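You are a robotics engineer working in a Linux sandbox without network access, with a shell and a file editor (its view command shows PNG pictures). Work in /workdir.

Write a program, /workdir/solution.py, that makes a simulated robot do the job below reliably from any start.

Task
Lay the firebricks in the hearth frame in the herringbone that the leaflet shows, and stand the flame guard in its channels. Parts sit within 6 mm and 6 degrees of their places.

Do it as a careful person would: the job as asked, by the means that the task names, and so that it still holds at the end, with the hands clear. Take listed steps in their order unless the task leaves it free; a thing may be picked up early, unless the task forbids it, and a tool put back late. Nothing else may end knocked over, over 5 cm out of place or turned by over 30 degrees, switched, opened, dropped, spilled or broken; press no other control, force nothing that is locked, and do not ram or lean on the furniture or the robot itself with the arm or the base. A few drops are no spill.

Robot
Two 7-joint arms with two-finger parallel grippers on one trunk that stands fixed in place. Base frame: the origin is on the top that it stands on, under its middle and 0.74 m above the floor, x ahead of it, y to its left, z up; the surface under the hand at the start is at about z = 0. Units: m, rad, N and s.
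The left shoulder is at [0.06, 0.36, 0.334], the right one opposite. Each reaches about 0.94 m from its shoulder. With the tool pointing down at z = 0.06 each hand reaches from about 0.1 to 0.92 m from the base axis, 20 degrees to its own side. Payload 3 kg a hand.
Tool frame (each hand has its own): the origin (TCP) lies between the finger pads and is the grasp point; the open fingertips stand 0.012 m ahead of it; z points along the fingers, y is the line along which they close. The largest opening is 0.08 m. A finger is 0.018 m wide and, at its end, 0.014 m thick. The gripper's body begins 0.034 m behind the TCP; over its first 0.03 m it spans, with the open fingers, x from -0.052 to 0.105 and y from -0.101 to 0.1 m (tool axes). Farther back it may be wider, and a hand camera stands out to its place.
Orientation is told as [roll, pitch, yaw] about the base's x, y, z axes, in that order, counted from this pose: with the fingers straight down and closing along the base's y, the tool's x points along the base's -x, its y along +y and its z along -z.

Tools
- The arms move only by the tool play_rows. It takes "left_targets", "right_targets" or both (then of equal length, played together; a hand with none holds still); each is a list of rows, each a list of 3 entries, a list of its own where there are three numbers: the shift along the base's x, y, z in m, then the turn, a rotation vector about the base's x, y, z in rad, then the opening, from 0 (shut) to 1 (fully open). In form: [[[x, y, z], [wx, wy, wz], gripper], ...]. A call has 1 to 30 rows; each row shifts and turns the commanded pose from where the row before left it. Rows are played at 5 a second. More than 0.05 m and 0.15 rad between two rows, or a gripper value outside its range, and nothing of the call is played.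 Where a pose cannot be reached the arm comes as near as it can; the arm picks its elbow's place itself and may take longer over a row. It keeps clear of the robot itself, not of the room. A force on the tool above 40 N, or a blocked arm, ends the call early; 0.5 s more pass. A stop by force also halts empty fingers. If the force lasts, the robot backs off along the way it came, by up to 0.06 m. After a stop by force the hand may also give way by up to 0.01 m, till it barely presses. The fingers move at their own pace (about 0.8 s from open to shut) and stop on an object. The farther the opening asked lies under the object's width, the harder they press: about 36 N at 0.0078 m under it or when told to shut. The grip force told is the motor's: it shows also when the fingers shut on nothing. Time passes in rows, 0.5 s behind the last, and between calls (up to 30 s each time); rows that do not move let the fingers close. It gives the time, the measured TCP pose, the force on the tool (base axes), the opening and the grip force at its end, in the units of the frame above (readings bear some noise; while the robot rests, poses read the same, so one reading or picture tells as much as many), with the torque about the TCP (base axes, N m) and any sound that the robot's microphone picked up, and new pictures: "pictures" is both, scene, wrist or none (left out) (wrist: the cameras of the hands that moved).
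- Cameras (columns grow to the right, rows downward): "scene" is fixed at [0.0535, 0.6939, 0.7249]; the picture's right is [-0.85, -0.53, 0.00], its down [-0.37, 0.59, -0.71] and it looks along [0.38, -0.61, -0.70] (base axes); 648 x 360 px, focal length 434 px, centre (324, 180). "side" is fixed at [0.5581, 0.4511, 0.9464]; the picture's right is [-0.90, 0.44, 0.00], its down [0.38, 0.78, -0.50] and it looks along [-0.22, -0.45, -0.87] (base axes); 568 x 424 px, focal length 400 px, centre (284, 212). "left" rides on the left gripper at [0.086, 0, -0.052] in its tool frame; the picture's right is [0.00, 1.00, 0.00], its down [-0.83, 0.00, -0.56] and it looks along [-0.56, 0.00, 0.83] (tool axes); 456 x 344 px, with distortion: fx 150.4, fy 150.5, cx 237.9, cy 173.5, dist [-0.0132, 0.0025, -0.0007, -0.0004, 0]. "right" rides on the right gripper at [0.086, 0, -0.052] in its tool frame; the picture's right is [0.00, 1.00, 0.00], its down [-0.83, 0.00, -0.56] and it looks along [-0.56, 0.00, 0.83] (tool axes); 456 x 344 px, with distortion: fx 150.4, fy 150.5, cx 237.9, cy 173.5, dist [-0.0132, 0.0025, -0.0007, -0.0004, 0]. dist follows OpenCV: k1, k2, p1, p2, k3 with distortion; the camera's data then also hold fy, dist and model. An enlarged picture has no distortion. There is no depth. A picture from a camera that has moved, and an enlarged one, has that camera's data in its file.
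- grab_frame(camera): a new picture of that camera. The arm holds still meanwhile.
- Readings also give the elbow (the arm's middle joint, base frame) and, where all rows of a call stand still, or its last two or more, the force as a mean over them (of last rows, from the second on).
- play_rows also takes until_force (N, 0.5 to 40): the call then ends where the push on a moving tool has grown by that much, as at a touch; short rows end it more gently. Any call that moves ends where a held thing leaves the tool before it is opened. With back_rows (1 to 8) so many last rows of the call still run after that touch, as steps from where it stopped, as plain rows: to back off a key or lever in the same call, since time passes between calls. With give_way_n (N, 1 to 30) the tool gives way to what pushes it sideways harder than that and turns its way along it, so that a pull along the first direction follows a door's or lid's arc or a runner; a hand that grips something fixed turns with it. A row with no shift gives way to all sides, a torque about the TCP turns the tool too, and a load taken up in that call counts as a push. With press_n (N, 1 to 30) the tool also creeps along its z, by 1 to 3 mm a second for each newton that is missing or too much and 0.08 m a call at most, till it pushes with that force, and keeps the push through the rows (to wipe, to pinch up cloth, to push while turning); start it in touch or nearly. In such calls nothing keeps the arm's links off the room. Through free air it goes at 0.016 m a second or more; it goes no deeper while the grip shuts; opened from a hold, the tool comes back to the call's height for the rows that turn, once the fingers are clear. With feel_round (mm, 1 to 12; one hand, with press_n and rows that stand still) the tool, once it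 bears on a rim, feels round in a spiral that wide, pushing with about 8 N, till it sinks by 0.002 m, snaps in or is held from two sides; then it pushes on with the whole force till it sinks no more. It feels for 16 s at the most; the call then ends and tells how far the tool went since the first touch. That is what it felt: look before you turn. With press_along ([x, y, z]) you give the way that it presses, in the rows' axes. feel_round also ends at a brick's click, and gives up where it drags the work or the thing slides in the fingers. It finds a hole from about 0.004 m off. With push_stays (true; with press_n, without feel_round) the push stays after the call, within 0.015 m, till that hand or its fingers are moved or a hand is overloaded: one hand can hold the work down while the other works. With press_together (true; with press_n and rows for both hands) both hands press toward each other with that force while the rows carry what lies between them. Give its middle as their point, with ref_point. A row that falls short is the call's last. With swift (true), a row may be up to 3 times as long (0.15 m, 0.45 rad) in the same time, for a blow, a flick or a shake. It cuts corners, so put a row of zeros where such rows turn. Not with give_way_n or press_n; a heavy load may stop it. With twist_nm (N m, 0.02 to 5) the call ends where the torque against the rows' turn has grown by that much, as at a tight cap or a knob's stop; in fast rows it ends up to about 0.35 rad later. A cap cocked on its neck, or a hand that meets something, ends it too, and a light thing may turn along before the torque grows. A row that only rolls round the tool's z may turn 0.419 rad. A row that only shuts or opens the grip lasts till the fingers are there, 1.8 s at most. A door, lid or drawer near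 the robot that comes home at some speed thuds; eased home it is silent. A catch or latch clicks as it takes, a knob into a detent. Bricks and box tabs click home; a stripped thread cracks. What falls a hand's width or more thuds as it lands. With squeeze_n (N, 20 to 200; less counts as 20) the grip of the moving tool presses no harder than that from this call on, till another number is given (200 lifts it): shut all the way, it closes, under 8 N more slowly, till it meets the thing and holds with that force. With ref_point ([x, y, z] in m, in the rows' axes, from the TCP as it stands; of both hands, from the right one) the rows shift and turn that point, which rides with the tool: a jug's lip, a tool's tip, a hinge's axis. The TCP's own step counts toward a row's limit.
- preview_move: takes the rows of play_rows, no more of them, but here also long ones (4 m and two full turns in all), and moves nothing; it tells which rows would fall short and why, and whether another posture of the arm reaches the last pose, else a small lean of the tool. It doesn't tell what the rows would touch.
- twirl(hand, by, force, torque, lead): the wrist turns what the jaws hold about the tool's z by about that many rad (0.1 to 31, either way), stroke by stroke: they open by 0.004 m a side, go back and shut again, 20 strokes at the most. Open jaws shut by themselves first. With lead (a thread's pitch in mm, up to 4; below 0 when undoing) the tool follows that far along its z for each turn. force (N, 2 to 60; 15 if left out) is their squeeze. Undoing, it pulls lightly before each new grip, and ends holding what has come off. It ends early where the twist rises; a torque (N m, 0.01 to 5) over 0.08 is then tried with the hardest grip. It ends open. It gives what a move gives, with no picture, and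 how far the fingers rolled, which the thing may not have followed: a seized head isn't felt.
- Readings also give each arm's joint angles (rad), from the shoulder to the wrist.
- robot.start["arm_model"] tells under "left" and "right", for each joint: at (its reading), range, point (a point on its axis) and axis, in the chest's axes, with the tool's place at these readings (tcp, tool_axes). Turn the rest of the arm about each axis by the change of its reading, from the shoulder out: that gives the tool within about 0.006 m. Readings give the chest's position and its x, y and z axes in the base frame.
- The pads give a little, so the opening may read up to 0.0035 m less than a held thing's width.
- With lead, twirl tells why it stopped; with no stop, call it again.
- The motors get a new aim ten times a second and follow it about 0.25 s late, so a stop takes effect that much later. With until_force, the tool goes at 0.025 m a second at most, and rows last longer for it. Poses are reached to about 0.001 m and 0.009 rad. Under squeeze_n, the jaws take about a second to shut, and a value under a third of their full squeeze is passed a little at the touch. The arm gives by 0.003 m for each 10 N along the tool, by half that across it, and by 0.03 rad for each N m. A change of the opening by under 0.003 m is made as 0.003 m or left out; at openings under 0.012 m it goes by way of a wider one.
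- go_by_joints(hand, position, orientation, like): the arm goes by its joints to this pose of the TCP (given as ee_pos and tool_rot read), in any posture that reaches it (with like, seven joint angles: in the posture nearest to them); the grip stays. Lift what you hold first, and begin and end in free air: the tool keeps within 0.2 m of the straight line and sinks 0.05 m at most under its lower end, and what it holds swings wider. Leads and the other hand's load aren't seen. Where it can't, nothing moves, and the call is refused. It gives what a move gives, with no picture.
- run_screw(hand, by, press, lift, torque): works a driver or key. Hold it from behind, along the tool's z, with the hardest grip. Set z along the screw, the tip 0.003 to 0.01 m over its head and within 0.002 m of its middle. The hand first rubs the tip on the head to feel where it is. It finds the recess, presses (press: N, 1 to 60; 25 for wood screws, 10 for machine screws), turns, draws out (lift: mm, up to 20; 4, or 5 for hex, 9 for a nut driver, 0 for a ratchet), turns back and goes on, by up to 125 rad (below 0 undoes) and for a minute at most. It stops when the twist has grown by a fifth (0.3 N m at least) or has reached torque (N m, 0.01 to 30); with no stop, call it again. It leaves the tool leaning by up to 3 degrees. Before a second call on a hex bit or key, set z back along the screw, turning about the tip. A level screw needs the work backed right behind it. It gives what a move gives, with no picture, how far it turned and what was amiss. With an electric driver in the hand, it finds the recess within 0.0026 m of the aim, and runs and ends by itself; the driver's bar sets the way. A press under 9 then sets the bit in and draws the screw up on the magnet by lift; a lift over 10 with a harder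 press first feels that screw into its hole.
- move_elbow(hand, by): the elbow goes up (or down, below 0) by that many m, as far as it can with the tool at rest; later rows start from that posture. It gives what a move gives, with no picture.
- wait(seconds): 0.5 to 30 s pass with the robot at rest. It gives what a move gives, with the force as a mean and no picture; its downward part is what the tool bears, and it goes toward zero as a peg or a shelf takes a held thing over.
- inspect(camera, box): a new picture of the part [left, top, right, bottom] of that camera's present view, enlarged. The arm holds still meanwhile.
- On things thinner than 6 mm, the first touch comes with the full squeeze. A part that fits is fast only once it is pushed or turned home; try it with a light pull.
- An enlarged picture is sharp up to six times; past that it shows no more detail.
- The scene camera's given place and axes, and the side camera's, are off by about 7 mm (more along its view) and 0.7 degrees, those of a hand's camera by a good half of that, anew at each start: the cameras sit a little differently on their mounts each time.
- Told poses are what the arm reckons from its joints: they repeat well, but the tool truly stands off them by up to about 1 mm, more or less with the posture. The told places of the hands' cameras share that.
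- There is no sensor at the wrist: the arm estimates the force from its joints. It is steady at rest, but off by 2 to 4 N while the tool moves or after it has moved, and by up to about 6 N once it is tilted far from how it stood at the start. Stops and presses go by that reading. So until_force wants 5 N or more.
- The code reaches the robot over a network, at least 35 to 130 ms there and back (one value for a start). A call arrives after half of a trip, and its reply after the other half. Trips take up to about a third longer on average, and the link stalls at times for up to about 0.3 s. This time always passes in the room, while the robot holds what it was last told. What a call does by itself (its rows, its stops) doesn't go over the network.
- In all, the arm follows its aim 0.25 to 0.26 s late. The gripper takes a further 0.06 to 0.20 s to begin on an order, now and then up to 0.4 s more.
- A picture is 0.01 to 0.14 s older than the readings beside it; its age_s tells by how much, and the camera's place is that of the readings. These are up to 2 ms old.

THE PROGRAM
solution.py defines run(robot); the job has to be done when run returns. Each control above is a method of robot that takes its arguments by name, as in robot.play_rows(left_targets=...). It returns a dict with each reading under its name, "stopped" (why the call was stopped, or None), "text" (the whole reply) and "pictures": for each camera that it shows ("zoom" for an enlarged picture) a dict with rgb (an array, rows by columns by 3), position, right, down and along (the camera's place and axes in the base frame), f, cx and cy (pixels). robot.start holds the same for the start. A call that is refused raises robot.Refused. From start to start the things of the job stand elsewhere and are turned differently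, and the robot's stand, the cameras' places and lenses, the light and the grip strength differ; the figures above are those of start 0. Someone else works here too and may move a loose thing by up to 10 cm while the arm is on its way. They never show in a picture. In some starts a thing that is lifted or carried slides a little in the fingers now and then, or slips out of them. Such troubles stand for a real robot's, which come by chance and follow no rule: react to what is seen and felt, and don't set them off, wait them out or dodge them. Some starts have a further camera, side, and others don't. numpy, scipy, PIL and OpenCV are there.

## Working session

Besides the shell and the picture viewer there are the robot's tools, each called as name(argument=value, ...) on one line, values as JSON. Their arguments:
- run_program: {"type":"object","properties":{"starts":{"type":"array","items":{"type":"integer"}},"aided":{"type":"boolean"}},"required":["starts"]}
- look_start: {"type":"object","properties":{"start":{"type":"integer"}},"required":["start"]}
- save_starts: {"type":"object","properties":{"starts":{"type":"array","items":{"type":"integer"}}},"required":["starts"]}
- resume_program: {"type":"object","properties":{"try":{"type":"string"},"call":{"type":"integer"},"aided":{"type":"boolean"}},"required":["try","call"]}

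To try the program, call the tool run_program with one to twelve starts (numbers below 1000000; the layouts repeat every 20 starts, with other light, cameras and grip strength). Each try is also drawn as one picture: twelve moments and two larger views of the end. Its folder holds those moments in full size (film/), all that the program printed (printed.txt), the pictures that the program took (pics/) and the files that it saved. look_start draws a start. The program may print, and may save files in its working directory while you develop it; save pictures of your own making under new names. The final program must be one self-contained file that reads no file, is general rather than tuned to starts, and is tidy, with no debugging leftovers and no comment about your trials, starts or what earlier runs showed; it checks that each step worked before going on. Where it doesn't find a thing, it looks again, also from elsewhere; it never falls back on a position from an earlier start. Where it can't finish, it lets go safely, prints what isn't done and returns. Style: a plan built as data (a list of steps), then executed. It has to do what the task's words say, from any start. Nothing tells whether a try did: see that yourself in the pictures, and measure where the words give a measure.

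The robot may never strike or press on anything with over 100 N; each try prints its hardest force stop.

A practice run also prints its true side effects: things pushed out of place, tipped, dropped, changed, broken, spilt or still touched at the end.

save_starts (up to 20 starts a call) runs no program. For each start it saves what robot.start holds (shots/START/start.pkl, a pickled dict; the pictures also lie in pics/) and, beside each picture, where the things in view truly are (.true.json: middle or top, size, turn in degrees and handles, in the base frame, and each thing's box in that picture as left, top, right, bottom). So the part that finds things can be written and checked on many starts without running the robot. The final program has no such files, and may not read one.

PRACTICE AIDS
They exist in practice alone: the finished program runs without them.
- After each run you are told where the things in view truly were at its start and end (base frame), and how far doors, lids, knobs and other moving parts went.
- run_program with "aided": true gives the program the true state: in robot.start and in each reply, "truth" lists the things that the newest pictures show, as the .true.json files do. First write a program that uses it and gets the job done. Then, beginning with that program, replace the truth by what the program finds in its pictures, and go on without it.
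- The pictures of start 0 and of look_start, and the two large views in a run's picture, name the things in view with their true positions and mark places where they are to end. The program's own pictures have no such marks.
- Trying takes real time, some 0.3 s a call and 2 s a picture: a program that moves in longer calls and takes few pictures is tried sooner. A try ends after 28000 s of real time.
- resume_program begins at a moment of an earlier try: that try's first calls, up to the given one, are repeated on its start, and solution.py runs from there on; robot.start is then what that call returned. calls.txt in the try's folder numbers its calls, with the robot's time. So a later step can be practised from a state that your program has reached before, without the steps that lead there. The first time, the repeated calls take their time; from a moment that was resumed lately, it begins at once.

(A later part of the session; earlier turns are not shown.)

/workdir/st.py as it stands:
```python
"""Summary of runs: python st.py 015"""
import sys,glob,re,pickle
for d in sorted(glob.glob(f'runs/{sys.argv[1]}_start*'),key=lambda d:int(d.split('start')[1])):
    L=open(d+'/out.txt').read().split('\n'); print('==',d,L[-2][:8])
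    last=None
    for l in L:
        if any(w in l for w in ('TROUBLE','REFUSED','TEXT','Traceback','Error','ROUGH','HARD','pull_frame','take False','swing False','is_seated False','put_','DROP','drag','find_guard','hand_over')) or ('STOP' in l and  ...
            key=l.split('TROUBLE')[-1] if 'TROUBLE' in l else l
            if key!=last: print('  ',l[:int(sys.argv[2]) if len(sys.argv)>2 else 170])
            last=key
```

```bash
cd /workdir && cat src/j_guard.py src/k_run.py; cat mkres.py; cat tmp/stress.py; cat build.py; cat devtail.py
```

```text
# ---------------------------------------------------------------------------------- standing the guard

GUARD_GAP = 0.024                           # the opening round the guard
GUARD_GRIP = pose((0, 0, 0.007 + FINGERTIP)) @ FINGERS_DOWN     # the tool's pose in the guard's frame
LOW_CORNER = pose(GUARD.halves[0] * (1, 0, -1))
LEDGE = pose((0, -0.04, 2 * HALF_HEIGHT))   # from its seat to where it stands on the bricks
SLANT = 0.05                                # with which the guard goes into the first channel
GUARD_LIFT = 0.05
PINCH_GAP = 0.076                           # the opening across the guard's width
PINCH = inverse(ON_SIDE) @ flat_pose(0, 0, FINGERTIP - GUARD.halves[0, 1], np.pi) @ FINGERS_DOWN     # as it lies with its y up
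END_GRIP = pose((-0.09, 0, 0)) @ GUARD_GRIP @ pose(turn=(0, -0.4, 0))       # leaves room for a hand that pinches the guard


class Fitter(Worker):
    """Takes the flame guard and stands it in the frame's channels."""

    @property
    def seat(self):
        return self.scene.frame.pose @ GUARD_IN_FRAME

    def stand(self):
        guard = self.scene.guard
        if not guard:
            raise Trouble("the flame guard is not to be seen")
        guard.pose = right_way_up(guard)
        if tilt_of(guard.pose) < 0.7:
            hand = min(self.hands, key=lambda hand: sum(min(hand.effort(*way) for way in self.ways_to(at, GUARD_GRIP)) for at in (guard.pose, self.seat)))
            if distance(guard.pose, self.seat) > 0.006 or not self.survey.guard_stands(hand):
                self.take(hand)
                self.bring(hand)
        elif choice := self.choose_pinch():
            giver, turn, pinch = choice
            self.pick_up(giver, turn, pinch)
            self.hand_over(giver, giver.other)
            self.regrip(giver.other)
            self.bring(giver.other)
        else:
            self.drag(self.ways_clear([guard], lambda guard, things: guard.boxes.gap_to(things) / 3))

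    def ways_to(self, at, tool):
        """For both ways round, a pose above that of the tool with the guard at `at`, and the way down."""
        return [(raised(at @ turn @ tool, GUARD_LIFT), [at @ turn @ tool]) for turn in half_turns(self.scene.guard)]

    def grasp(self, hand, grip, width):
        hand.shut()
        if not -0.0025 < hand.opening - width < 0.002:
            raise Trouble("the fingers have not closed on the guard")
        hand.load, hand.held = self.scene.guard, inverse(grip)
        self.scene.guard_waits = False

    def take(self, hand):
        """Takes the standing guard by its faces."""
        self.survey.measure_guard(self.survey.guard_views(hand, self.scene.guard))
        guard = self.scene.guard
        hand.gap = GUARD_GAP
        ways = self.ways_to(levelled(guard.pose) if tilt_of(guard.pose) < 0.05 else guard.pose, GUARD_GRIP)
        above, (grip,) = ways[hand.travel(ways)]
        hand.settle(backed(grip, 0.028))
        hand.feel_to(grip)
        hand.settle(grip)
        self.grasp(hand, GUARD_GRIP, 2 * guard.half[1])
        hand.feel_to(above, 20)

    # ---- a guard that has fallen over

    def choose_pinch(self):
        """The hand, the way round and the spot at which the lying guard is best pinched; None if there is no room."""
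        scene, guard = self.scene, self.scene.guard

        def cost(hand, turn, pinch):
            tool = guard.pose @ turn @ pinch
            room = min(HAND_BODY.at(tool).gap_to(scene.obstacles(guard)), finger_boxes(PINCH_GAP).at(backed(tool, 0.002)).gap_to(scene.things(guard)))
            if room < 0 or sum(distance(tool, old) < 0.04 for _, old in self.tried) > 1:
                return np.inf
            return hand.effort(backed(tool, GUARD_LIFT), [tool]) + 20 * pinch[0, 3] + sum(distance(tool, old) < 0.02 for _, old in self.tried)

        choices = itertools.product(self.hands, (np.eye(4), pose(turn=(0, np.pi, 0))), [shifted(PINCH, (along, 0, 0)) for along in (0, 0.015, 0.03)])
        lowest, choice = min(((cost(*choice), choice) for choice in choices), key=lambda pair: pair[0])
        return choice if lowest < np.inf else None

    def pick_up(self, hand, turn, pinch):
        """Pinches the lying guard by its long edges, with the fingertips pressed on the ground, and lifts it."""
        guard = self.scene.guard
        guard.pose = guard.pose @ turn
        self.tried.append((hand, guard.pose @ pinch))
        hand.other.park()
        hand.gap = PINCH_GAP
        hand.travel([(backed(guard.pose @ pinch, GUARD_LIFT), [guard.pose @ pinch])])
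        self.survey.measure_guard(hand.views(guard.boxes.corners()))
        if guard.pose[2, 1] > np.cos(0.08):
            guard.pose = levelled(guard.pose) @ ON_SIDE
        tool = guard.pose @ pinch
        hand.move(backed(tool, 0.012), 0.01)
        if hand.touch(backed(tool, -0.006), 6, 0.001):
            hand.move(backed(hand.pose, -0.004))
        else:
            pinch = backed(pinch, -0.006)
        self.grasp(hand, pinch, 2 * guard.half[2])
        hand.move(raised(hand.pose, 0.07), 0.01)
        self.tried.pop()

    def hand_over(self, giver, taker):
        """The giver holds the guard out between the arms, and the taker grips its faces near one end."""
        guard = giver.load
        offers = [pose((0.42, 0, 0.27), (np.copysign(0.75, taker.arm.shoulder[1]), 0, 0)) @ tool_pose(0, 0, 0, yaw) for yaw in (0, np.pi)]
        giver.travel([(offer, [backed(offer, GUARD_LIFT)]) for offer in offers])
        drooping = [guard.pose @ pose(turn=(0, 0, droop)) for droop in (-0.3, -0.15, 0.15, 0.3)]
        refit(giver.views(guard.boxes.corners()), guard, drooping, PINCHED, Boxes(), 0.005)
        guard.pose = max((guard.pose, guard.pose @ pose(turn=(np.pi, 0, 0))), key=lambda a: a[2, 2])
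        giver.hold(guard)
        taker.gap, grip = 0.05, guard.pose @ END_GRIP
        taker.travel([(backed(grip, GUARD_LIFT), [grip])])
        taker.feel_to(grip)
        self.grasp(taker, END_GRIP, 2 * guard.half[1])
        giver.open(PINCH_GAP)
        giver.move(backed(giver.pose, GUARD_LIFT))
        giver.park()

    def regrip(self, hand):
        """Stands the guard on the hearth and slides the fingers along it to its middle."""
        guard = hand.load
        rests = [self.scene.frame.pose @ flat_pose(0, 0, SEAT + HALF_HEIGHT + guard.half[2], k * np.pi / 2) for k in range(4)]
        rests = [rest for rest in rests if HAND_BODY.at(rest @ inverse(hand.held)).gap_to(self.scene.room) > 0.005]
        rest = rests[hand.travel([(raised(rest @ inverse(hand.held), GUARD_LIFT), [rest @ inverse(hand.held), rest @ GUARD_GRIP]) for rest in rests])]
        self.square(hand, rest)
        hand.open(0.012)
        hand.feel_to(rest @ GUARD_GRIP)
        self.grasp(hand, GUARD_GRIP, 2 * guard.half[1])
        hand.move(raised(hand.pose, GUARD_LIFT), 0.01)

    # ---- putting it in

    def bring(self, hand):
        guard = hand.load
        turns = half_turns(guard)
        turn = turns[hand.travel(self.ways_to(self.seat, inverse(hand.held)))]
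        for attempt in range(4):
            self.survey.follow_hearth(hand.views(self.scene.frame.boxes.corners()))
            self.square(hand, self.seat @ LEDGE @ turn)
            hand.move(raised(hand.pose, GUARD_LIFT - LEDGE[2, 3]), 0.01)
            try:
                self.let_in(hand, self.seat @ turn, turns[attempt % 2])
                break
            except Trouble:
                if not hand.load:
                    raise
                hand.feel_to(raised(self.seat @ turn @ inverse(hand.held), GUARD_LIFT), 25)
        else:
            raise Trouble("the guard does not go between the posts")
        hand.open(GUARD_GAP)
        guard.pose = self.seat @ turn
        hand.move(raised(hand.pose, GUARD_LIFT), 0.01)
        if not self.survey.guard_stands(hand):
            raise Trouble("the guard does not stand in its channels")

    @staticmethod
    def square(hand, rest):
        """Presses the guard's lower edge on a level surface. That levels it in the fingers and tells how far it sticks out."""
        tool = rest @ inverse(hand.held)
        hand.move(raised(tool, hand.pose[2, 3] - tool[2, 3]))
        hand.settle(raised(tool, 0.018))
        if not hand.touch(raised(tool, -0.014), 14):
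            raise Trouble("the guard is not in the fingers as it should be")
        hand.held = inverse(raised(tool, hand.pose[2, 3] - tool[2, 3])) @ rest

    @staticmethod
    def let_in(hand, seat, end):
        """Dips one corner into its channel, slides it up to the channel's end and then lowers the other one."""
        def tool(short, height, slant):
            return seat @ end @ LOW_CORNER @ pose((-short, 0, height), (0, slant, 0)) @ inverse(end @ LOW_CORNER) @ inverse(hand.held)

        dipped = POST_HEIGHT - 0.008
        hand.move(tool(0.005, POST_HEIGHT + 0.016, SLANT), 0.01)
        hand.settle(tool(0.005, POST_HEIGHT + 0.005, SLANT))
        hand.feel_to(tool(0.005, dipped, SLANT), 7)
        for _ in range(2):
            hand.touch(tool(-0.005, dipped, SLANT), 7, 0.0005)
            short = (inverse(seat @ end)[:3, :3] @ (tool(0, dipped, SLANT) - hand.pose)[:3, 3])[0] + 0.0008
            if short < 0.003:
                break
        hand.settle(tool(short, dipped, SLANT))
        hand.feel_to(tool(short, dipped - 0.002, 0), 10)
        hand.touch(tool(short, -0.001, 0), 14)
        if hand.pose[2, 3] > tool(short, 0.007, 0)[2, 3]:
            raise Trouble("the guard sticks")


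# ---------------------------------------------------------------------------------- the plan

TRIES = 6


@dataclass
class Step:
    """A step is tried until it is done. If it is `vital`, the job ends where it keeps failing; otherwise it is left out."""
    name: str
    done: Callable[[], bool]
    action: Callable[[], None]
    vital: bool = False
    failures: int = 0


class Job:
    """The hands, what is known of the scene, and the workers that act on it."""

    def __init__(self, robot):
        readings = dict(robot.start)
        self.scene = Scene(wall=min(NEAREST_WALL, readings["right_ee_pos"][1] - 0.135))
        self.hands = left, right = [Hand(robot, side, readings, self.scene) for side in HANDS]
        left.other, right.other = right, left
        self.survey = Survey(self.scene, left, right)
        self.layer, self.fitter = Layer(self.survey), Fitter(self.survey)

    def is_laid(self, number):
        return number < len(self.survey.places) and self.survey.places[number] in self.scene.laid

    def lay(self, number):
        self.layer.lay(self.survey.places[number])

    def has_room(self):
        return self.survey.parts_known and not self.layer.lack_of_room()

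    def recover(self):
        """Frees the hands after a step went wrong; everything is then looked for anew."""
        scene = self.scene
        self.survey.frame_known = self.survey.parts_known = False
        for hand in sorted(self.hands, key=lambda hand: bool(hand.load)):
            if hand.load:
                with suppress(Trouble):
                    hand.feel_to(raised(hand.pose, max(0.0, 0.04 - hand.load.boxes.corners()[:, 2].min())), 25)
                    self.layer.put_aside(hand)
            with suppress(Trouble):
                if hand.load:
                    hand.set_down()
                elif hand.gap == 0:
                    hand.open(min(hand.opening + 0.008, MAX_OPENING))
                if hand.pose[2, 3] < 0.09 or hand.shell.at(hand.pose).gap_to(scene.things()) < 0.01:
                    hand.move(backed(hand.pose, 0.04), 0.01)

    def withdraw(self):
        for hand in self.hands:
            hand.park()


def make_plan(job):
    survey = job.survey
    return [
        Step("read the leaflet", lambda: bool(survey.places), survey.read_leaflet, vital=True),
        Step("find the frame", lambda: survey.frame_known, survey.find_frame, vital=True),
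        *[Step(f"calibrate the {hand.side} camera", lambda hand=hand: hand.calibrated, partial(survey.calibrate, hand), vital=True) for hand in job.hands],
        Step("find the side wall", lambda: survey.wall_known, survey.find_wall, vital=True),
        Step("find the parts", lambda: survey.parts_known, survey.find_parts, vital=True),
        Step("make room for the hand", job.has_room, job.layer.pull_frame),
        *[Step(f"lay brick {n + 1}", partial(job.is_laid, n), partial(job.lay, n)) for n in range(sum(BRICKS.values()))],
        Step("stand the guard", lambda: job.scene.guard_stands, job.fitter.stand),
        Step("check the hearth", lambda: survey.checked, survey.check_hearth),
        Step("withdraw the hands", lambda: all(hand.parked for hand in job.hands), job.withdraw),
    ]


def run(robot):
    job = Job(robot)
    plan = make_plan(job)
    for _ in range(TRIES * len(plan)):
        step = next((step for step in plan if not step.done() and (step.vital or step.failures < TRIES)), None)
        if not step or step.failures == TRIES:
            break
        try:
            step.action()
        except Trouble as trouble:
            print(f"{step.name}: {trouble}")
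            job.recover()
        step.failures = 0 if step.done() else step.failures + 1
    with suppress(Trouble):
        job.withdraw()
    undone = [step.name for step in plan if not step.done()]
    print("Not done: " + ", ".join(undone) if undone else "The hearth is finished.")
"""python mkres.py RUN CALL [probe.py ...] : dev build that takes up the state the run had at that log index."""
import sys,os,pickle,base64,numpy as np
sys.path.insert(0,'/workdir')
import build
def state(run,call):
    f=f'tmp/state_{run}_{call}.pkl'
    if not os.path.exists(f):
        import rp,contextlib,io
        with contextlib.redirect_stdout(io.StringIO()): m,J=rp.replay('runs/'+run,call)
        sc=J.scene; s0=pickle.load(open(f'runs/{run}/log.pkl','rb'))[0]; L=lambda b:b and b.pose.tolist()
        S=dict(wall=float(sc.wall),bodies={n:L(getattr(sc,n)) for n in('leaflet','frame','holders','guard')},loose=[(b.cells,L(b)) for b in sc.loose],
          laid=[((p.column,p.row,p.columns,p.rows),L(b)) for p,b in sc.laid.items()],places=[(p.column,p.row,p.columns,p.rows) for p in J.survey.places],
          mounts=[h.mount.pose.tolist() for h in J.hands],casts=[h.cast for h in J.hands],
          start={k:s0[k] for k in('arm_model','chest position','chest axes')},lens={h.side:({k:float(h.lens[k]) for k in('f','cx','cy')},h.lens['rgb'].shape) for h in J.hands})
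        pickle.dump(S,open(f,'wb'))
    return pickle.load(open(f,'rb'))
RESTORE='''
def _restore(S):
    init=Job.__init__
    def new(s,robot):
        class R:
            def __getattr__(_,n): return getattr(robot,n)
        r=R(); r.start=dict(robot.wait(seconds=0.5)); r.start.update(S['start']); r.start['pictures']={k:dict(l,rgb=np.zeros(shape,np.uint8)) for k,(l,shape) in S['lens'].items()}
        init(s,r); sc=s.scene; sc.wall=S['wall']; A=np.array
        for n,shape,fin in(('leaflet',SHEET,'mirror'),('frame',FRAME,'iron'),('holders',POSTS,'iron'),('guard',GUARD,'mirror')):
            if S['bodies'][n]: setattr(sc,n,Body(shape,A(S['bodies'][n]),fin))
        sc.loose=[new_brick(c,A(p)) for c,p in S['loose']]; sc.laid={Place(*q):new_brick(Place(*q).cells,A(p)) for q,p in S['laid']}
        v=s.survey; v.places=[Place(*q) for q in S['places']]; v.wall_known=v.frame_known=v.parts_known=True; v.rounds=1; sc.guard_waits=True
        for h,mo,c in zip(s.hands,S['mounts'],S['casts']): h.mount.pose=A(mo); h.cast=c; h.calibrated=True; h.gap=h.opening
        _D['job']=s
    Job.__init__=new
'''
if __name__=='__main__':
    S=state(sys.argv[1],int(sys.argv[2]))
    code=build.dev().replace('\n_run = run\n','\n'+RESTORE+f'from numpy import array\n_restore({S!r})\n_run = run\n')
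    if os.environ.get('FRESH'): code=code.replace('v.rounds=1;','v.rounds=1; v.parts_known=False;')
    compile(code,'s','exec'); open('solution.py','w').write(code); print('ok')
_S=dict(rng=None,load=None,left=None,guard=0,bricks=0)
_follow=Hand.follow
def _f(s,path,**o):
    if _S['rng'] is None: _S['rng']=np.random.default_rng(int(abs(s.scene.frame.position[0])*1e9)%100003)
    rng=_S['rng']
    if not s.load:
        if not s.other.load: _S['load']=None
        return _follow(s,path,**o)
    if s.load is not _S['load']:
        _S['load']=s.load; g=s.load is s.scene.guard
        _S['left']=rng.uniform(0.03,0.45 if g else 0.55) if (_S['guard']<1 if g else _S['bricks']<6 and rng.random()<0.08+0.045*len(s.scene.laid)) else 9
    for k,(a,b) in enumerate(zip([s.pose]+path,path)):
        _S['left']-=distance(a,b)
        if _S['left']<0:
            first=max(0,k-26); _follow(s,path[:first],**o); rows=s.rows(path[first:k+3]); gap=min(1,(s.opening+0.014)/MAX_OPENING)
            for r in rows[s.side+'_targets'][k-first:]: r[2]=gap
            body=s.load; _S['guard' if body is s.scene.guard else 'bricks']+=1; _S['load']=None
            with suppress(Trouble): s.command(s.robot.play_rows,**rows,**o)
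            s.open(gap*MAX_OPENING); s.shut(); P('DROP at',_fmt(body.pose),body.finish); raise Trouble('dropped')
    _follow(s,path,**o)
Hand.follow=_f
import glob,sys
src=''.join(open(f).read() for f in sorted(glob.glob('/workdir/src/*.py')))
PROBE=[a for a in sys.argv[1:] if a.endswith('.py')]
def dev(): return src+'\n_HOOKS = '+repr(open('/workdir/hooks.py').read()+''.join(open(p).read() for p in PROBE))+'\n'+open('/workdir/devtail.py').read()
if __name__=='__main__':
    s=src if 'final' in sys.argv else dev(); compile(s,'s','exec'); open('/workdir/solution.py','w').write(s); print(len(s.split('\n')),'lines')


# ==== development wrapper (not part of the final program)
import pickle as _pk, time as _tm, traceback as _tb, functools as _ft
np.set_printoptions(precision=1, suppress=True, linewidth=200)
_D = dict(seen={}, log=[], truth={}, out=None, job=None, depth=0)
def P(*a):
    print(f"[{len(_D['log'])}]", *a, file=_D['out'], flush=True)
def _slim(r):
    r = dict(r)
    r['pictures'] = {k: {a: b for a, b in p.items() if a != 'rgb'} for k, p in r.get('pictures', {}).items()}
    return r
class _Rec:
    def __init__(s, robot):
        s.r, s.Refused, s.start = robot, robot.Refused, robot.start
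    def __getattr__(s, name):
        def call(**k):
            try: r = getattr(s.r, name)(**k)
            except s.Refused as e:
                _D['log'].append((name, k, str(e))); P('REFUSED', name, e); raise
            _D['log'].append((name, k, _slim(r)))
            if r.get('truth'): _D['truth'] = r['truth']; _D['seen'].update({t['name']: t for t in r['truth']})
            if r.get('stopped'): P('STOP', name, r['stopped'])
            t = [l for l in r['text'].split('\n') if l.strip() and not l.startswith(('left_', 'right_', 'clock', 'chest'))]
            if name in ('play_rows', 'go_by_joints') and any(w in r['text'] for w in ('short', 'sound', 'thud', 'click')): P('TEXT', ' '.join(t)[:300])
            return r
        return call
def _fmt(a):
    return f"({a[0,3]*1000:.1f},{a[1,3]*1000:.1f},{a[2,3]*1000:.1f} y{np.degrees(yaw_of(a)):.1f} t{np.degrees(tilt_of(a)):.1f})"
def _err(b):
    T = [t for t in _D['truth'] or [] if 'firebrick' in t['name'] and 'leaflet' not in t['name']] if b.finish == 'clay' else [t for t in _D['truth'] or [] if t['name'] == ('flame guard' if b.shape is GUARD else 'hearth frame')]
    if not T: return ''
    p = apply(b.pose, (0, 0.009, 0.015)) if b.shape is FRAME else b.position
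    t = min(T, key=lambda t: np.linalg.norm(p - t['centre']))
    return f"err{(p - t['centre'])*1000} {wrap(np.degrees(yaw_of(b.pose)) - t['yaw'], 90):.1f}/{np.degrees(tilt_of(b.pose)) - t['tilt']:.1f}"
def _hook(cls, name, after=None, before=None):
    f = getattr(cls, name)
    @_ft.wraps(f)
    def g(*a, **k):
        t = _tm.time()
        if before: P(name, before(*a, **k))
        try: r = f(*a, **k)
        except Trouble as e:
            P(name, 'TROUBLE', e); raise
        if after: P(name, after(r, *a, **k), f"{_tm.time()-t:.0f}s")
        return r
    setattr(cls, name, staticmethod(g) if isinstance(cls.__dict__[name], staticmethod) else g)
def _b(b): return f"{b.cells if b.finish=='clay' else ''}{_fmt(b.pose)} m{b.match:.2f}/{b.seen} {_err(b)}"
exec(_HOOKS)
_run = run
def run(robot):
    _D['out'] = _D['out'] or open('out.txt', 'w'); _D['truth'] = robot.start.get('truth')
    try: _run(_Rec(robot))
    except Exception:
        P(_tb.format_exc()); print('CRASH', _tb.format_exc()[-300:])
    finally:
        if not _D.get('replay'): _pk.dump((robot.start, _D['log']), open('log.pkl', 'wb'))
```

```bash
cd /workdir && time FRESH=1 python mkres.py 032_start57 229
```

```text
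ok
real	0m39.917s
user	0m40.717s
sys	0m0.216s
```

resume_program(try="032_start57", call=229, aided=true)

```text
start 57: the program ran to its end; ended at 908 s after 488 calls; force stops 0; side effects: none; picture: runs/033_start57/film.png
truly, at the start (base frame, m): hearth frame middle [0.382, -0.049, 0.015], turned 86.0 degrees; long firebrick middle [0.319, -0.501, 0.017], turned -23.0 degrees; square firebrick middle [0.41, -0.382, 0.019], turned 51.0 degrees; long firebrick middle [0.284, -0.354, 0.019], turned -90.0 degrees; square firebrick middle [0.461, -0.283, 0.019], turned 178.0 degrees; long firebrick middle [0.21, -0.473, 0.019], turned 96.0 degrees; long firebrick middle [0.229, -0.235, 0.019], turned 178.0 degrees; long firebrick middle [0.31, 0.204, 0.019], turned -96.0 degrees; long firebrick middle [0.527, 0.405, 0.011], turned 175.0 degrees; long firebrick middle [0.32, 0.321, 0.019], turned -72.0 degrees; square firebrick middle [0.214, 0.398, 0.019], turned -74.0 degrees; square firebrick middle [0.397, 0.198, 0.019], turned 167.0 degrees; long firebrick middle [0.468, 0.263, 0.019], turned -95.0 degrees; flame guard middle [0.502, -0.352, 0.038], turned -89.0 degrees; firebrick hearth leaflet middle [0.641, -0.05, 0.133], turned -90.0 degrees; parts board middle [0.367, -0.353, 0.017], turned -89.0 degrees
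truly, at the end (base frame, m): hearth frame middle [0.382, -0.048, 0.015], turned 86.0 degrees; long firebrick middle [0.369, -0.023, 0.015], turned 86.0 degrees; square firebrick middle [0.316, -0.045, 0.015], turned 86.0 degrees; long firebrick middle [0.338, -0.096, 0.015], turned -4.0 degrees; square firebrick middle [0.467, -0.054, 0.015], turned 176.0 degrees; long firebrick middle [0.321, 0.03, 0.015], turned 86.0 degrees; long firebrick middle [0.397, 0.051, 0.015], turned 176.0 degrees; long firebrick middle [0.415, -0.077, 0.015], turned 87.0 degrees; long firebrick middle [0.445, -0.003, 0.015], turned 176.0 degrees; long firebrick middle [0.384, -0.15, 0.015], turned 176.0 degrees; square firebrick middle [0.31, -0.144, 0.015], turned -4.0 degrees; square firebrick middle [0.47, 0.046, 0.015], turned 86.0 degrees; long firebrick middle [0.462, -0.129, 0.015], turned -94.0 degrees; flame guard middle [0.276, -0.041, 0.034], turned -94.0 degrees; parts board middle [0.367, -0.353, 0.017], turned -89.0 degrees
lay brick 5: the left hand has lost what it held
The hearth is finished.
```

```bash
cd /workdir && python sc.py 033; python st.py 033 170 | head -60; time FRESH=1 python mkres.py 032_start57 370
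```

```text
033_start57 OK  cells 20 max 2.8mm 1deg z0 guard [0.5 0.  0. ] calls 488 t 908 The hearth is finished.
== runs/033_start57 [488] sw
   [27] find_guard (501.6,-351.0,37.7 y90.9 t0.3) m0.96/227 err[-0.4  1.  -0.3] -0.1/0.3 waits True truth [([0.502, -0.352, 0.038], -89.0, 0, [0.008, 0.068])] 9s
   [27] choose ROUGH left cost 0.78 room 4.7 brick (277.5,-184.5,21.2 y173.5 t31.3) tool (-26.0,0.0,3.5 y180.0 t0.0) aside 0.0 0s
   [41] put_aside (455.7,202.0,71.2 y0.3 t0.2) 12s
   [71] find_guard (501.2,-351.2,37.6 y90.8 t0.3) m0.97/252 err[-0.8  0.8 -0.4] -0.2/0.3 waits True truth [([0.502, -0.352, 0.038], -89.0, 0, [0.008, 0.068])] 9s
   [84] STOP play_rows stopped in row 6 (left hand): the held thing left the tool; the commanded pose is now the measured one
   [84] bring TROUBLE the left hand has lost what it held
   [120] find_guard (501.2,-350.3,37.6 y91.0 t0.7) m0.99/257 err[-0.8  1.7 -0.4] 0.0/0.7 waits True truth [([0.502, -0.352, 0.038], -89.0, 0, [0.008, 0.068])] 9s
   [311] choose HARD right cost 0.31 room 13.4 brick (210.0,-472.3,18.5 y96.0 t0.2) tool (-15.0,0.0,15.0 y180.0 t0.0) aside 0 6s
   [353] choose ROUGH right cost 1.60 room 7.1 brick (213.4,395.9,19.7 y-163.9 t1.1) tool (-3.5,0.7,9.5 y168.5 t17.2) aside 0.0 8s
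   [373] put_aside (373.6,-353.4,66.5 y78.7 t17.2) 18s
   [404] find_guard (501.5,-350.9,37.6 y90.9 t0.3) m0.97/228 err[-0.5  1.1 -0.4] -0.1/0.3 waits True truth [([0.502, -0.352, 0.038], -89.0, 0, [0.008, 0.068])] 9s
ok
real	1m22.509s
user	1m24.042s
sys	0m0.640s
```

resume_program(try="032_start57", call=370, aided=true)

```text
start 57: the program ran to its end; ended at 1146 s after 511 calls; force stops 1, the hardest at 40 N; side effects: none; picture: runs/034_start57/film.png
truly, at the start (base frame, m): hearth frame middle [0.382, -0.049, 0.015], turned 86.0 degrees; long firebrick middle [0.319, -0.501, 0.017], turned -23.0 degrees; square firebrick middle [0.41, -0.382, 0.019], turned 51.0 degrees; long firebrick middle [0.284, -0.354, 0.019], turned -90.0 degrees; square firebrick middle [0.461, -0.283, 0.019], turned 178.0 degrees; long firebrick middle [0.21, -0.473, 0.019], turned 96.0 degrees; long firebrick middle [0.229, -0.235, 0.019], turned 178.0 degrees; long firebrick middle [0.31, 0.204, 0.019], turned -96.0 degrees; long firebrick middle [0.527, 0.405, 0.011], turned 175.0 degrees; long firebrick middle [0.32, 0.321, 0.019], turned -72.0 degrees; square firebrick middle [0.214, 0.398, 0.019], turned -74.0 degrees; square firebrick middle [0.397, 0.198, 0.019], turned 167.0 degrees; long firebrick middle [0.468, 0.263, 0.019], turned -95.0 degrees; flame guard middle [0.502, -0.352, 0.038], turned -89.0 degrees; firebrick hearth leaflet middle [0.641, -0.05, 0.133], turned -90.0 degrees; parts board middle [0.367, -0.353, 0.017], turned -89.0 degrees
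truly, at the end (base frame, m): hearth frame middle [0.382, -0.048, 0.015], turned 86.0 degrees; long firebrick middle [0.339, -0.096, 0.015], turned -3.0 degrees; square firebrick middle [0.317, -0.044, 0.015], turned 86.0 degrees; long firebrick middle [0.396, 0.051, 0.015], turned -4.0 degrees; square firebrick middle [0.467, -0.054, 0.015], turned 176.0 degrees; long firebrick middle [0.321, 0.03, 0.015], turned 87.0 degrees; long firebrick middle [0.369, -0.022, 0.015], turned 86.0 degrees; long firebrick middle [0.415, -0.076, 0.015], turned -94.0 degrees; long firebrick middle [0.445, -0.003, 0.015], turned 176.0 degrees; long firebrick middle [0.385, -0.15, 0.015], turned 177.0 degrees; square firebrick middle [0.31, -0.145, 0.015], turned 177.0 degrees; square firebrick middle [0.47, 0.046, 0.015], turned 86.0 degrees; long firebrick middle [0.462, -0.129, 0.015], turned -94.0 degrees; flame guard middle [0.276, -0.042, 0.034], turned -94.0 degrees; parts board middle [0.366, -0.353, 0.017], turned -89.0 degrees
lay brick 10: the right hand has lost what it held
lay brick 11: the left hand has lost what it held
The hearth is finished.
```

```bash
cd /workdir && python sc.py 034; python st.py 034 190 | grep -v find_guard | head -60; time python mkres.py 031_start51 280
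```

```text
034_start57 OK  cells 20 max 2.8mm 1deg z0 guard [1.4 0.  0. ] calls 511 t 1146 The hearth is finished.
== runs/034_start57 [511] sw
   [122] choose ROUGH left cost 0.00 room 6.1 brick (277.9,-195.5,24.4 y173.3 t89.4) tool (0.0,19.0,0.0 y-0.0 t90.0) aside 0.0 0s
   [140] put_aside (370.1,231.0,83.3 y179.9 t31.1) 13s
   [210] STOP play_rows stopped in row 3 (right hand): the held thing left the tool; the commanded pose is now the measured one
   [210] bring TROUBLE the right hand has lost what it held
   [270] choose ROUGH right cost 3.99 room 4.4 brick (209.9,-472.0,19.1 y-83.6 t0.9) tool (-7.5,3.0,8.2 y-151.4 t31.5) aside 0.0 6s
   [284] put_aside (352.6,-379.7,61.6 y118.9 t31.7) 11s
   [319] STOP play_rows stopped in row 5 (left hand): the held thing left the tool; the commanded pose is now the measured one
   [319] take TROUBLE the left hand has lost what it held
   [383] choose ROUGH left cost 1.60 room 3.1 brick (213.1,396.6,19.5 y16.9 t1.8) tool (8.6,0.0,6.4 y180.0 t45.8) aside 0.0 8s
   [397] put_aside (407.7,262.5,52.6 y-179.8 t45.9) 12s
ok
real	1m11.602s
user	1m12.232s
sys	0m0.282s
```

resume_program(try="031_start51", call=280, aided=true)

```text
start 51: the program ran to its end; ended at 827 s after 332 calls; force stops 0; side effects: none; picture: runs/035_start51/film.png
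truly, at the start (base frame, m): hearth frame middle [0.343, -0.041, 0.015], turned -85.0 degrees; long firebrick middle [0.284, -0.486, 0.019], turned 40.0 degrees; square firebrick middle [0.361, -0.381, 0.019], turned -15.0 degrees; long firebrick middle [0.328, -0.273, 0.019], turned -54.0 degrees; square firebrick middle [0.46, -0.39, 0.019], turned -133.0 degrees; long firebrick middle [0.226, -0.394, 0.019], turned 1.0 degrees; long firebrick middle [0.216, -0.257, 0.019], turned -78.0 degrees; long firebrick middle [0.36, 0.192, 0.019], turned -3.0 degrees; long firebrick middle [0.387, 0.369, 0.019], turned 71.0 degrees; long firebrick middle [0.234, 0.215, 0.019], turned -52.0 degrees; square firebrick middle [0.48, 0.297, 0.019], turned -152.0 degrees; square firebrick middle [0.489, 0.382, 0.019], turned 42.0 degrees; long firebrick middle [0.257, 0.331, 0.019], turned -92.0 degrees; flame guard middle [0.51, -0.365, 0.038], turned -90.0 degrees; firebrick hearth leaflet middle [0.641, -0.05, 0.133], turned -90.0 degrees; parts board middle [0.37, 0.261, 0.004], turned -92.0 degrees
truly, at the end (base frame, m): hearth frame middle [0.343, -0.041, 0.015], turned -85.0 degrees; long firebrick middle [0.361, -0.065, 0.015], turned 95.0 degrees; square firebrick middle [0.409, -0.035, 0.015], turned 4.0 degrees; long firebrick middle [0.252, 0.026, 0.015], turned -85.0 degrees; square firebrick middle [0.4, 0.064, 0.015], turned -85.0 degrees; long firebrick middle [0.415, -0.11, 0.015], turned 95.0 degrees; long firebrick middle [0.325, 0.058, 0.015], turned -175.0 degrees; long firebrick middle [0.288, -0.096, 0.015], turned 4.0 degrees; long firebrick middle [0.342, -0.142, 0.015], turned -175.0 degrees; long firebrick middle [0.307, -0.018, 0.015],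 turned -85.0 degrees; square firebrick middle [0.268, -0.147, 0.015], turned -175.0 degrees; square firebrick middle [0.259, -0.049, 0.015], turned 4.0 degrees; long firebrick middle [0.38, 0.013, 0.015], turned 4.0 degrees; flame guard middle [0.449, -0.032, 0.034], turned 95.0 degrees; parts board middle [0.375, -0.365, 0.017], turned -90.0 degrees
lay brick 10: the right hand has lost what it held
The hearth is finished.
```

```bash
cd /workdir && python sc.py 035; python st.py 035 190 | grep -v find_guard | head -60; python st.py 032 200 | sed -n '/start60/,/start61/p' | cut -c1-200 | tail -40
```

```text
035_start51 OK  cells 20 max 1.1mm 1deg z0 guard [0.5 0.  0. ] calls 332 t 827 The hearth is finished.
== runs/035_start51 [332] sw
   [5] take False opening 0.061 q[ 1.   1.3  0.5  0.8 -0.6  1.  -1. ] 9s
   [110] STOP play_rows stopped in row 5 (right hand): the held thing left the tool; the commanded pose is now the measured one
   [110] take TROUBLE the right hand has lost what it held
   [155] take False opening 0.061 q[ 1.   1.3  0.5  0.8 -0.4  1.1 -0.4] 12s
   [296] let_in TROUBLE the guard sticks
== runs/032_start60 [954] sw
   [65] find_guard (491.1,-368.1,37.7 y87.2 t0.9) m0.92/294 err[ 1.1 -0.1 -0.3] 0.2/0.9 waits True truth [([0.49, -0.368, 0.038], -93.0, 0, [0.008, 0.068])] 24s
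   [265] DROP at (314.3,245.6,60.7 y-133.4 t0.4) clay
   [265] bring TROUBLE dropped
   [299] find_guard (491.2,-367.1,37.9 y87.3 t0.1) m0.91/242 err[ 1.2  0.9 -0.1] 0.3/0.1 waits True truth [([0.49, -0.368, 0.038], -93.0, 0, [0.008, 0.068])] 10s
   [407] DROP at (364.2,128.6,60.0 y23.9 t0.3) clay
   [407] bring TROUBLE dropped
   [442] find_guard (491.1,-367.0,37.9 y87.1 t0.1) m0.88/255 err[ 1.1  1.  -0.1] 0.1/0.1 waits True truth [([0.49, -0.368, 0.038], -93.0, 0, [0.008, 0.068])] 14s
   [476] bring TROUBLE the brick does not go into its place
   [487] put_aside (395.6,258.6,79.5 y-179.8 t17.8) 19s
   [522] find_guard (490.7,-368.5,37.6 y87.4 t0.8) m0.94/293 err[ 0.7 -0.5 -0.4] 0.4/0.8 waits True truth [([0.49, -0.368, 0.038], -93.0, 0, [0.008, 0.068])] 9s
   [550] choose ROUGH right cost 2.38 room 6.7 brick (235.8,320.1,19.4 y88.5 t2.8) tool (-29.5,-0.7,9.5 y-168.5 t17.2) aside 0.0 21s
   [573] put_aside (341.0,-368.4,69.2 y-78.5 t17.5) 20s
   [600] find_guard (491.3,-366.9,37.8 y87.1 t0.1) m0.88/242 err[ 1.3  1.1 -0.2] 0.1/0.1 waits True truth [([0.49, -0.368, 0.038], -93.0, 0, [0.008, 0.068])] 11s
   [680] DROP at (441.1,-209.6,85.8 y83.5 t0.4) mirror
   [712] find_guard (461.2,-275.4,10.8 y97.3 t88.1) m0.98/422 err[0.2 0.6 0.8] 0.3/-1.9 waits False truth [([0.461, -0.276, 0.01], -83.0, 90, [0.008, 0.011])] 219s
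   [720] grasp TROUBLE the fingers have not closed on the guard
   [752] find_guard (490.6,-273.1,10.3 y97.4 t88.8) m0.98/383 err[0.6 0.9 0.3] 0.4/-1.2 waits False truth [([0.49, -0.274, 0.01], -83.0, 90, [0.008, 0.011])] 73s
   [758] drag [-43.4 -24.9   0. ] 29 choices 32s
   [787] find_guard (449.3,-296.9,10.7 y98.0 t87.4) m0.99/371 err[0.3 1.1 0.7] -0.0/-2.6 waits False truth [([0.449, -0.298, 0.01], -82.0, 90, [0.008, 0.011])] 71s
   [796] STOP play_rows stopped in row 3 (right hand): the held thing left the tool; the commanded pose is now the measured one
   [796] pick_up TROUBLE the right hand has lost what it held
   [827] find_guard (461.6,-294.8,10.5 y99.7 t87.8) m1.00/417 err[0.6 1.2 0.5] 0.7/-2.2 waits False truth [([0.461, -0.296, 0.01], -81.0, 90, [0.008, 0.011])] 67s
   [833] drag [-28.9 -40.8   0. ] 16 choices 31s
   [862] find_guard (438.9,-330.4,9.9 y99.7 t88.2) m0.99/439 err[ 0.9  0.6 -0.1] 0.7/-1.8 waits False truth [([0.438, -0.331, 0.01], -81.0, 90, [0.008, 0.011])] 65s
   [873] STOP play_rows stopped in row 9 (right hand): the held thing left the tool; the commanded pose is now the measured one
   [873] TEXT right joints allow a turn about the tool's z of: [1.222, -5.76] head pan, tilt: [-0.234, 1.114] heard: thud stopped in row 9 (right hand): the held thing left the tool; the commanded pos
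   [873] hand_over TROUBLE the right hand has lost what it held
   [904] find_guard (417.1,-243.3,23.4 y118.2 t89.0) m0.99/459 err[1.1 0.7 0.4] 0.2/-1.0 waits False truth [([0.416, -0.244, 0.023], -62.0, 90, [0.008, 0.038])] 61s
== runs/032_start61 [784] sw
```

```bash
cd /workdir && time FRESH=1 python mkres.py 032_start60 712
```

```text
ok
real	3m24.677s
user	3m33.277s
sys	0m0.636s
```

resume_program(try="032_start60", call=712, aided=true)

```text
start 60: the program ran to its end; ended at 1395 s after 305 calls; force stops 2, the hardest at 40 N; side effects: none; picture: runs/036_start60/film.png
truly, at the start (base frame, m): hearth frame middle [0.294, -0.054, 0.015], turned -101.0 degrees; long firebrick middle [0.346, -0.499, 0.018], turned 86.0 degrees; square firebrick middle [0.442, -0.398, 0.019], turned 72.0 degrees; long firebrick middle [0.329, -0.293, 0.019], turned -93.0 degrees; square firebrick middle [0.447, -0.285, 0.019], turned -30.0 degrees; long firebrick middle [0.226, -0.442, 0.019], turned 28.0 degrees; long firebrick middle [0.224, -0.29, 0.019], turned -18.0 degrees; long firebrick middle [0.32, 0.371, 0.019], turned 82.0 degrees; long firebrick middle [0.497, 0.264, 0.019], turned -173.0 degrees; long firebrick middle [0.232, 0.217, 0.019], turned -93.0 degrees; square firebrick middle [0.368, 0.25, 0.019], turned -135.0 degrees; square firebrick middle [0.437, 0.373, 0.019], turned -152.0 degrees; long firebrick middle [0.236, 0.32, 0.019], turned -91.0 degrees; flame guard middle [0.49, -0.368, 0.038], turned -93.0 degrees; firebrick hearth leaflet middle [0.646, -0.067, 0.133], turned -91.0 degrees; parts board middle [0.356, -0.361, 0.017], turned -93.0 degrees
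truly, at the end (base frame, m): hearth frame middle [0.294, -0.054, 0.015], turned -101.0 degrees; long firebrick middle [0.343, -0.012, 0.015], turned 170.0 degrees; square firebrick middle [0.377, 0.033, 0.015], turned 80.0 degrees; long firebrick middle [0.226, -0.091, 0.015], turned 169.0 degrees; square firebrick middle [0.192, -0.136, 0.015], turned 170.0 degrees; long firebrick middle [0.304, -0.083, 0.015], turned -101.0 degrees; long firebrick middle [0.265, -0.151, 0.015], turned -11.0 degrees; long firebrick middle [0.304, 0.047, 0.015], turned -11.0 degrees; long firebrick middle [0.225, 0.035, 0.015], turned -101.0 degrees; long firebrick middle [0.264, -0.023, 0.015], turned -101.0 degrees; square firebrick middle [0.358, -0.066, 0.015], turned 169.0 degrees; square firebrick middle [0.211, -0.038, 0.015], turned -11.0 degrees; long firebrick middle [0.344, -0.14, 0.015], turned -101.0 degrees; flame guard middle [0.458, -0.328, 0.01], turned -83.0 degrees; parts board middle [0.358, -0.362, 0.017], turned -94.0 degrees
stand the guard: the right hand was stopped in row 1 (right hand): the force on the tool passed its limit at 40 N (the readings are from after the stop); the commanded pose is now the measured one
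stand the guard: the guard is not where it was
stand the guard: the left arm fell short
stand the guard: the right hand was stopped in row 1 (right hand): the force on the tool passed its limit at 40 N (the readings are from after the stop); the commanded pose is now the measured one
stand the guard: the guard is not where it was
Not done: stand the guard, check the hearth
```

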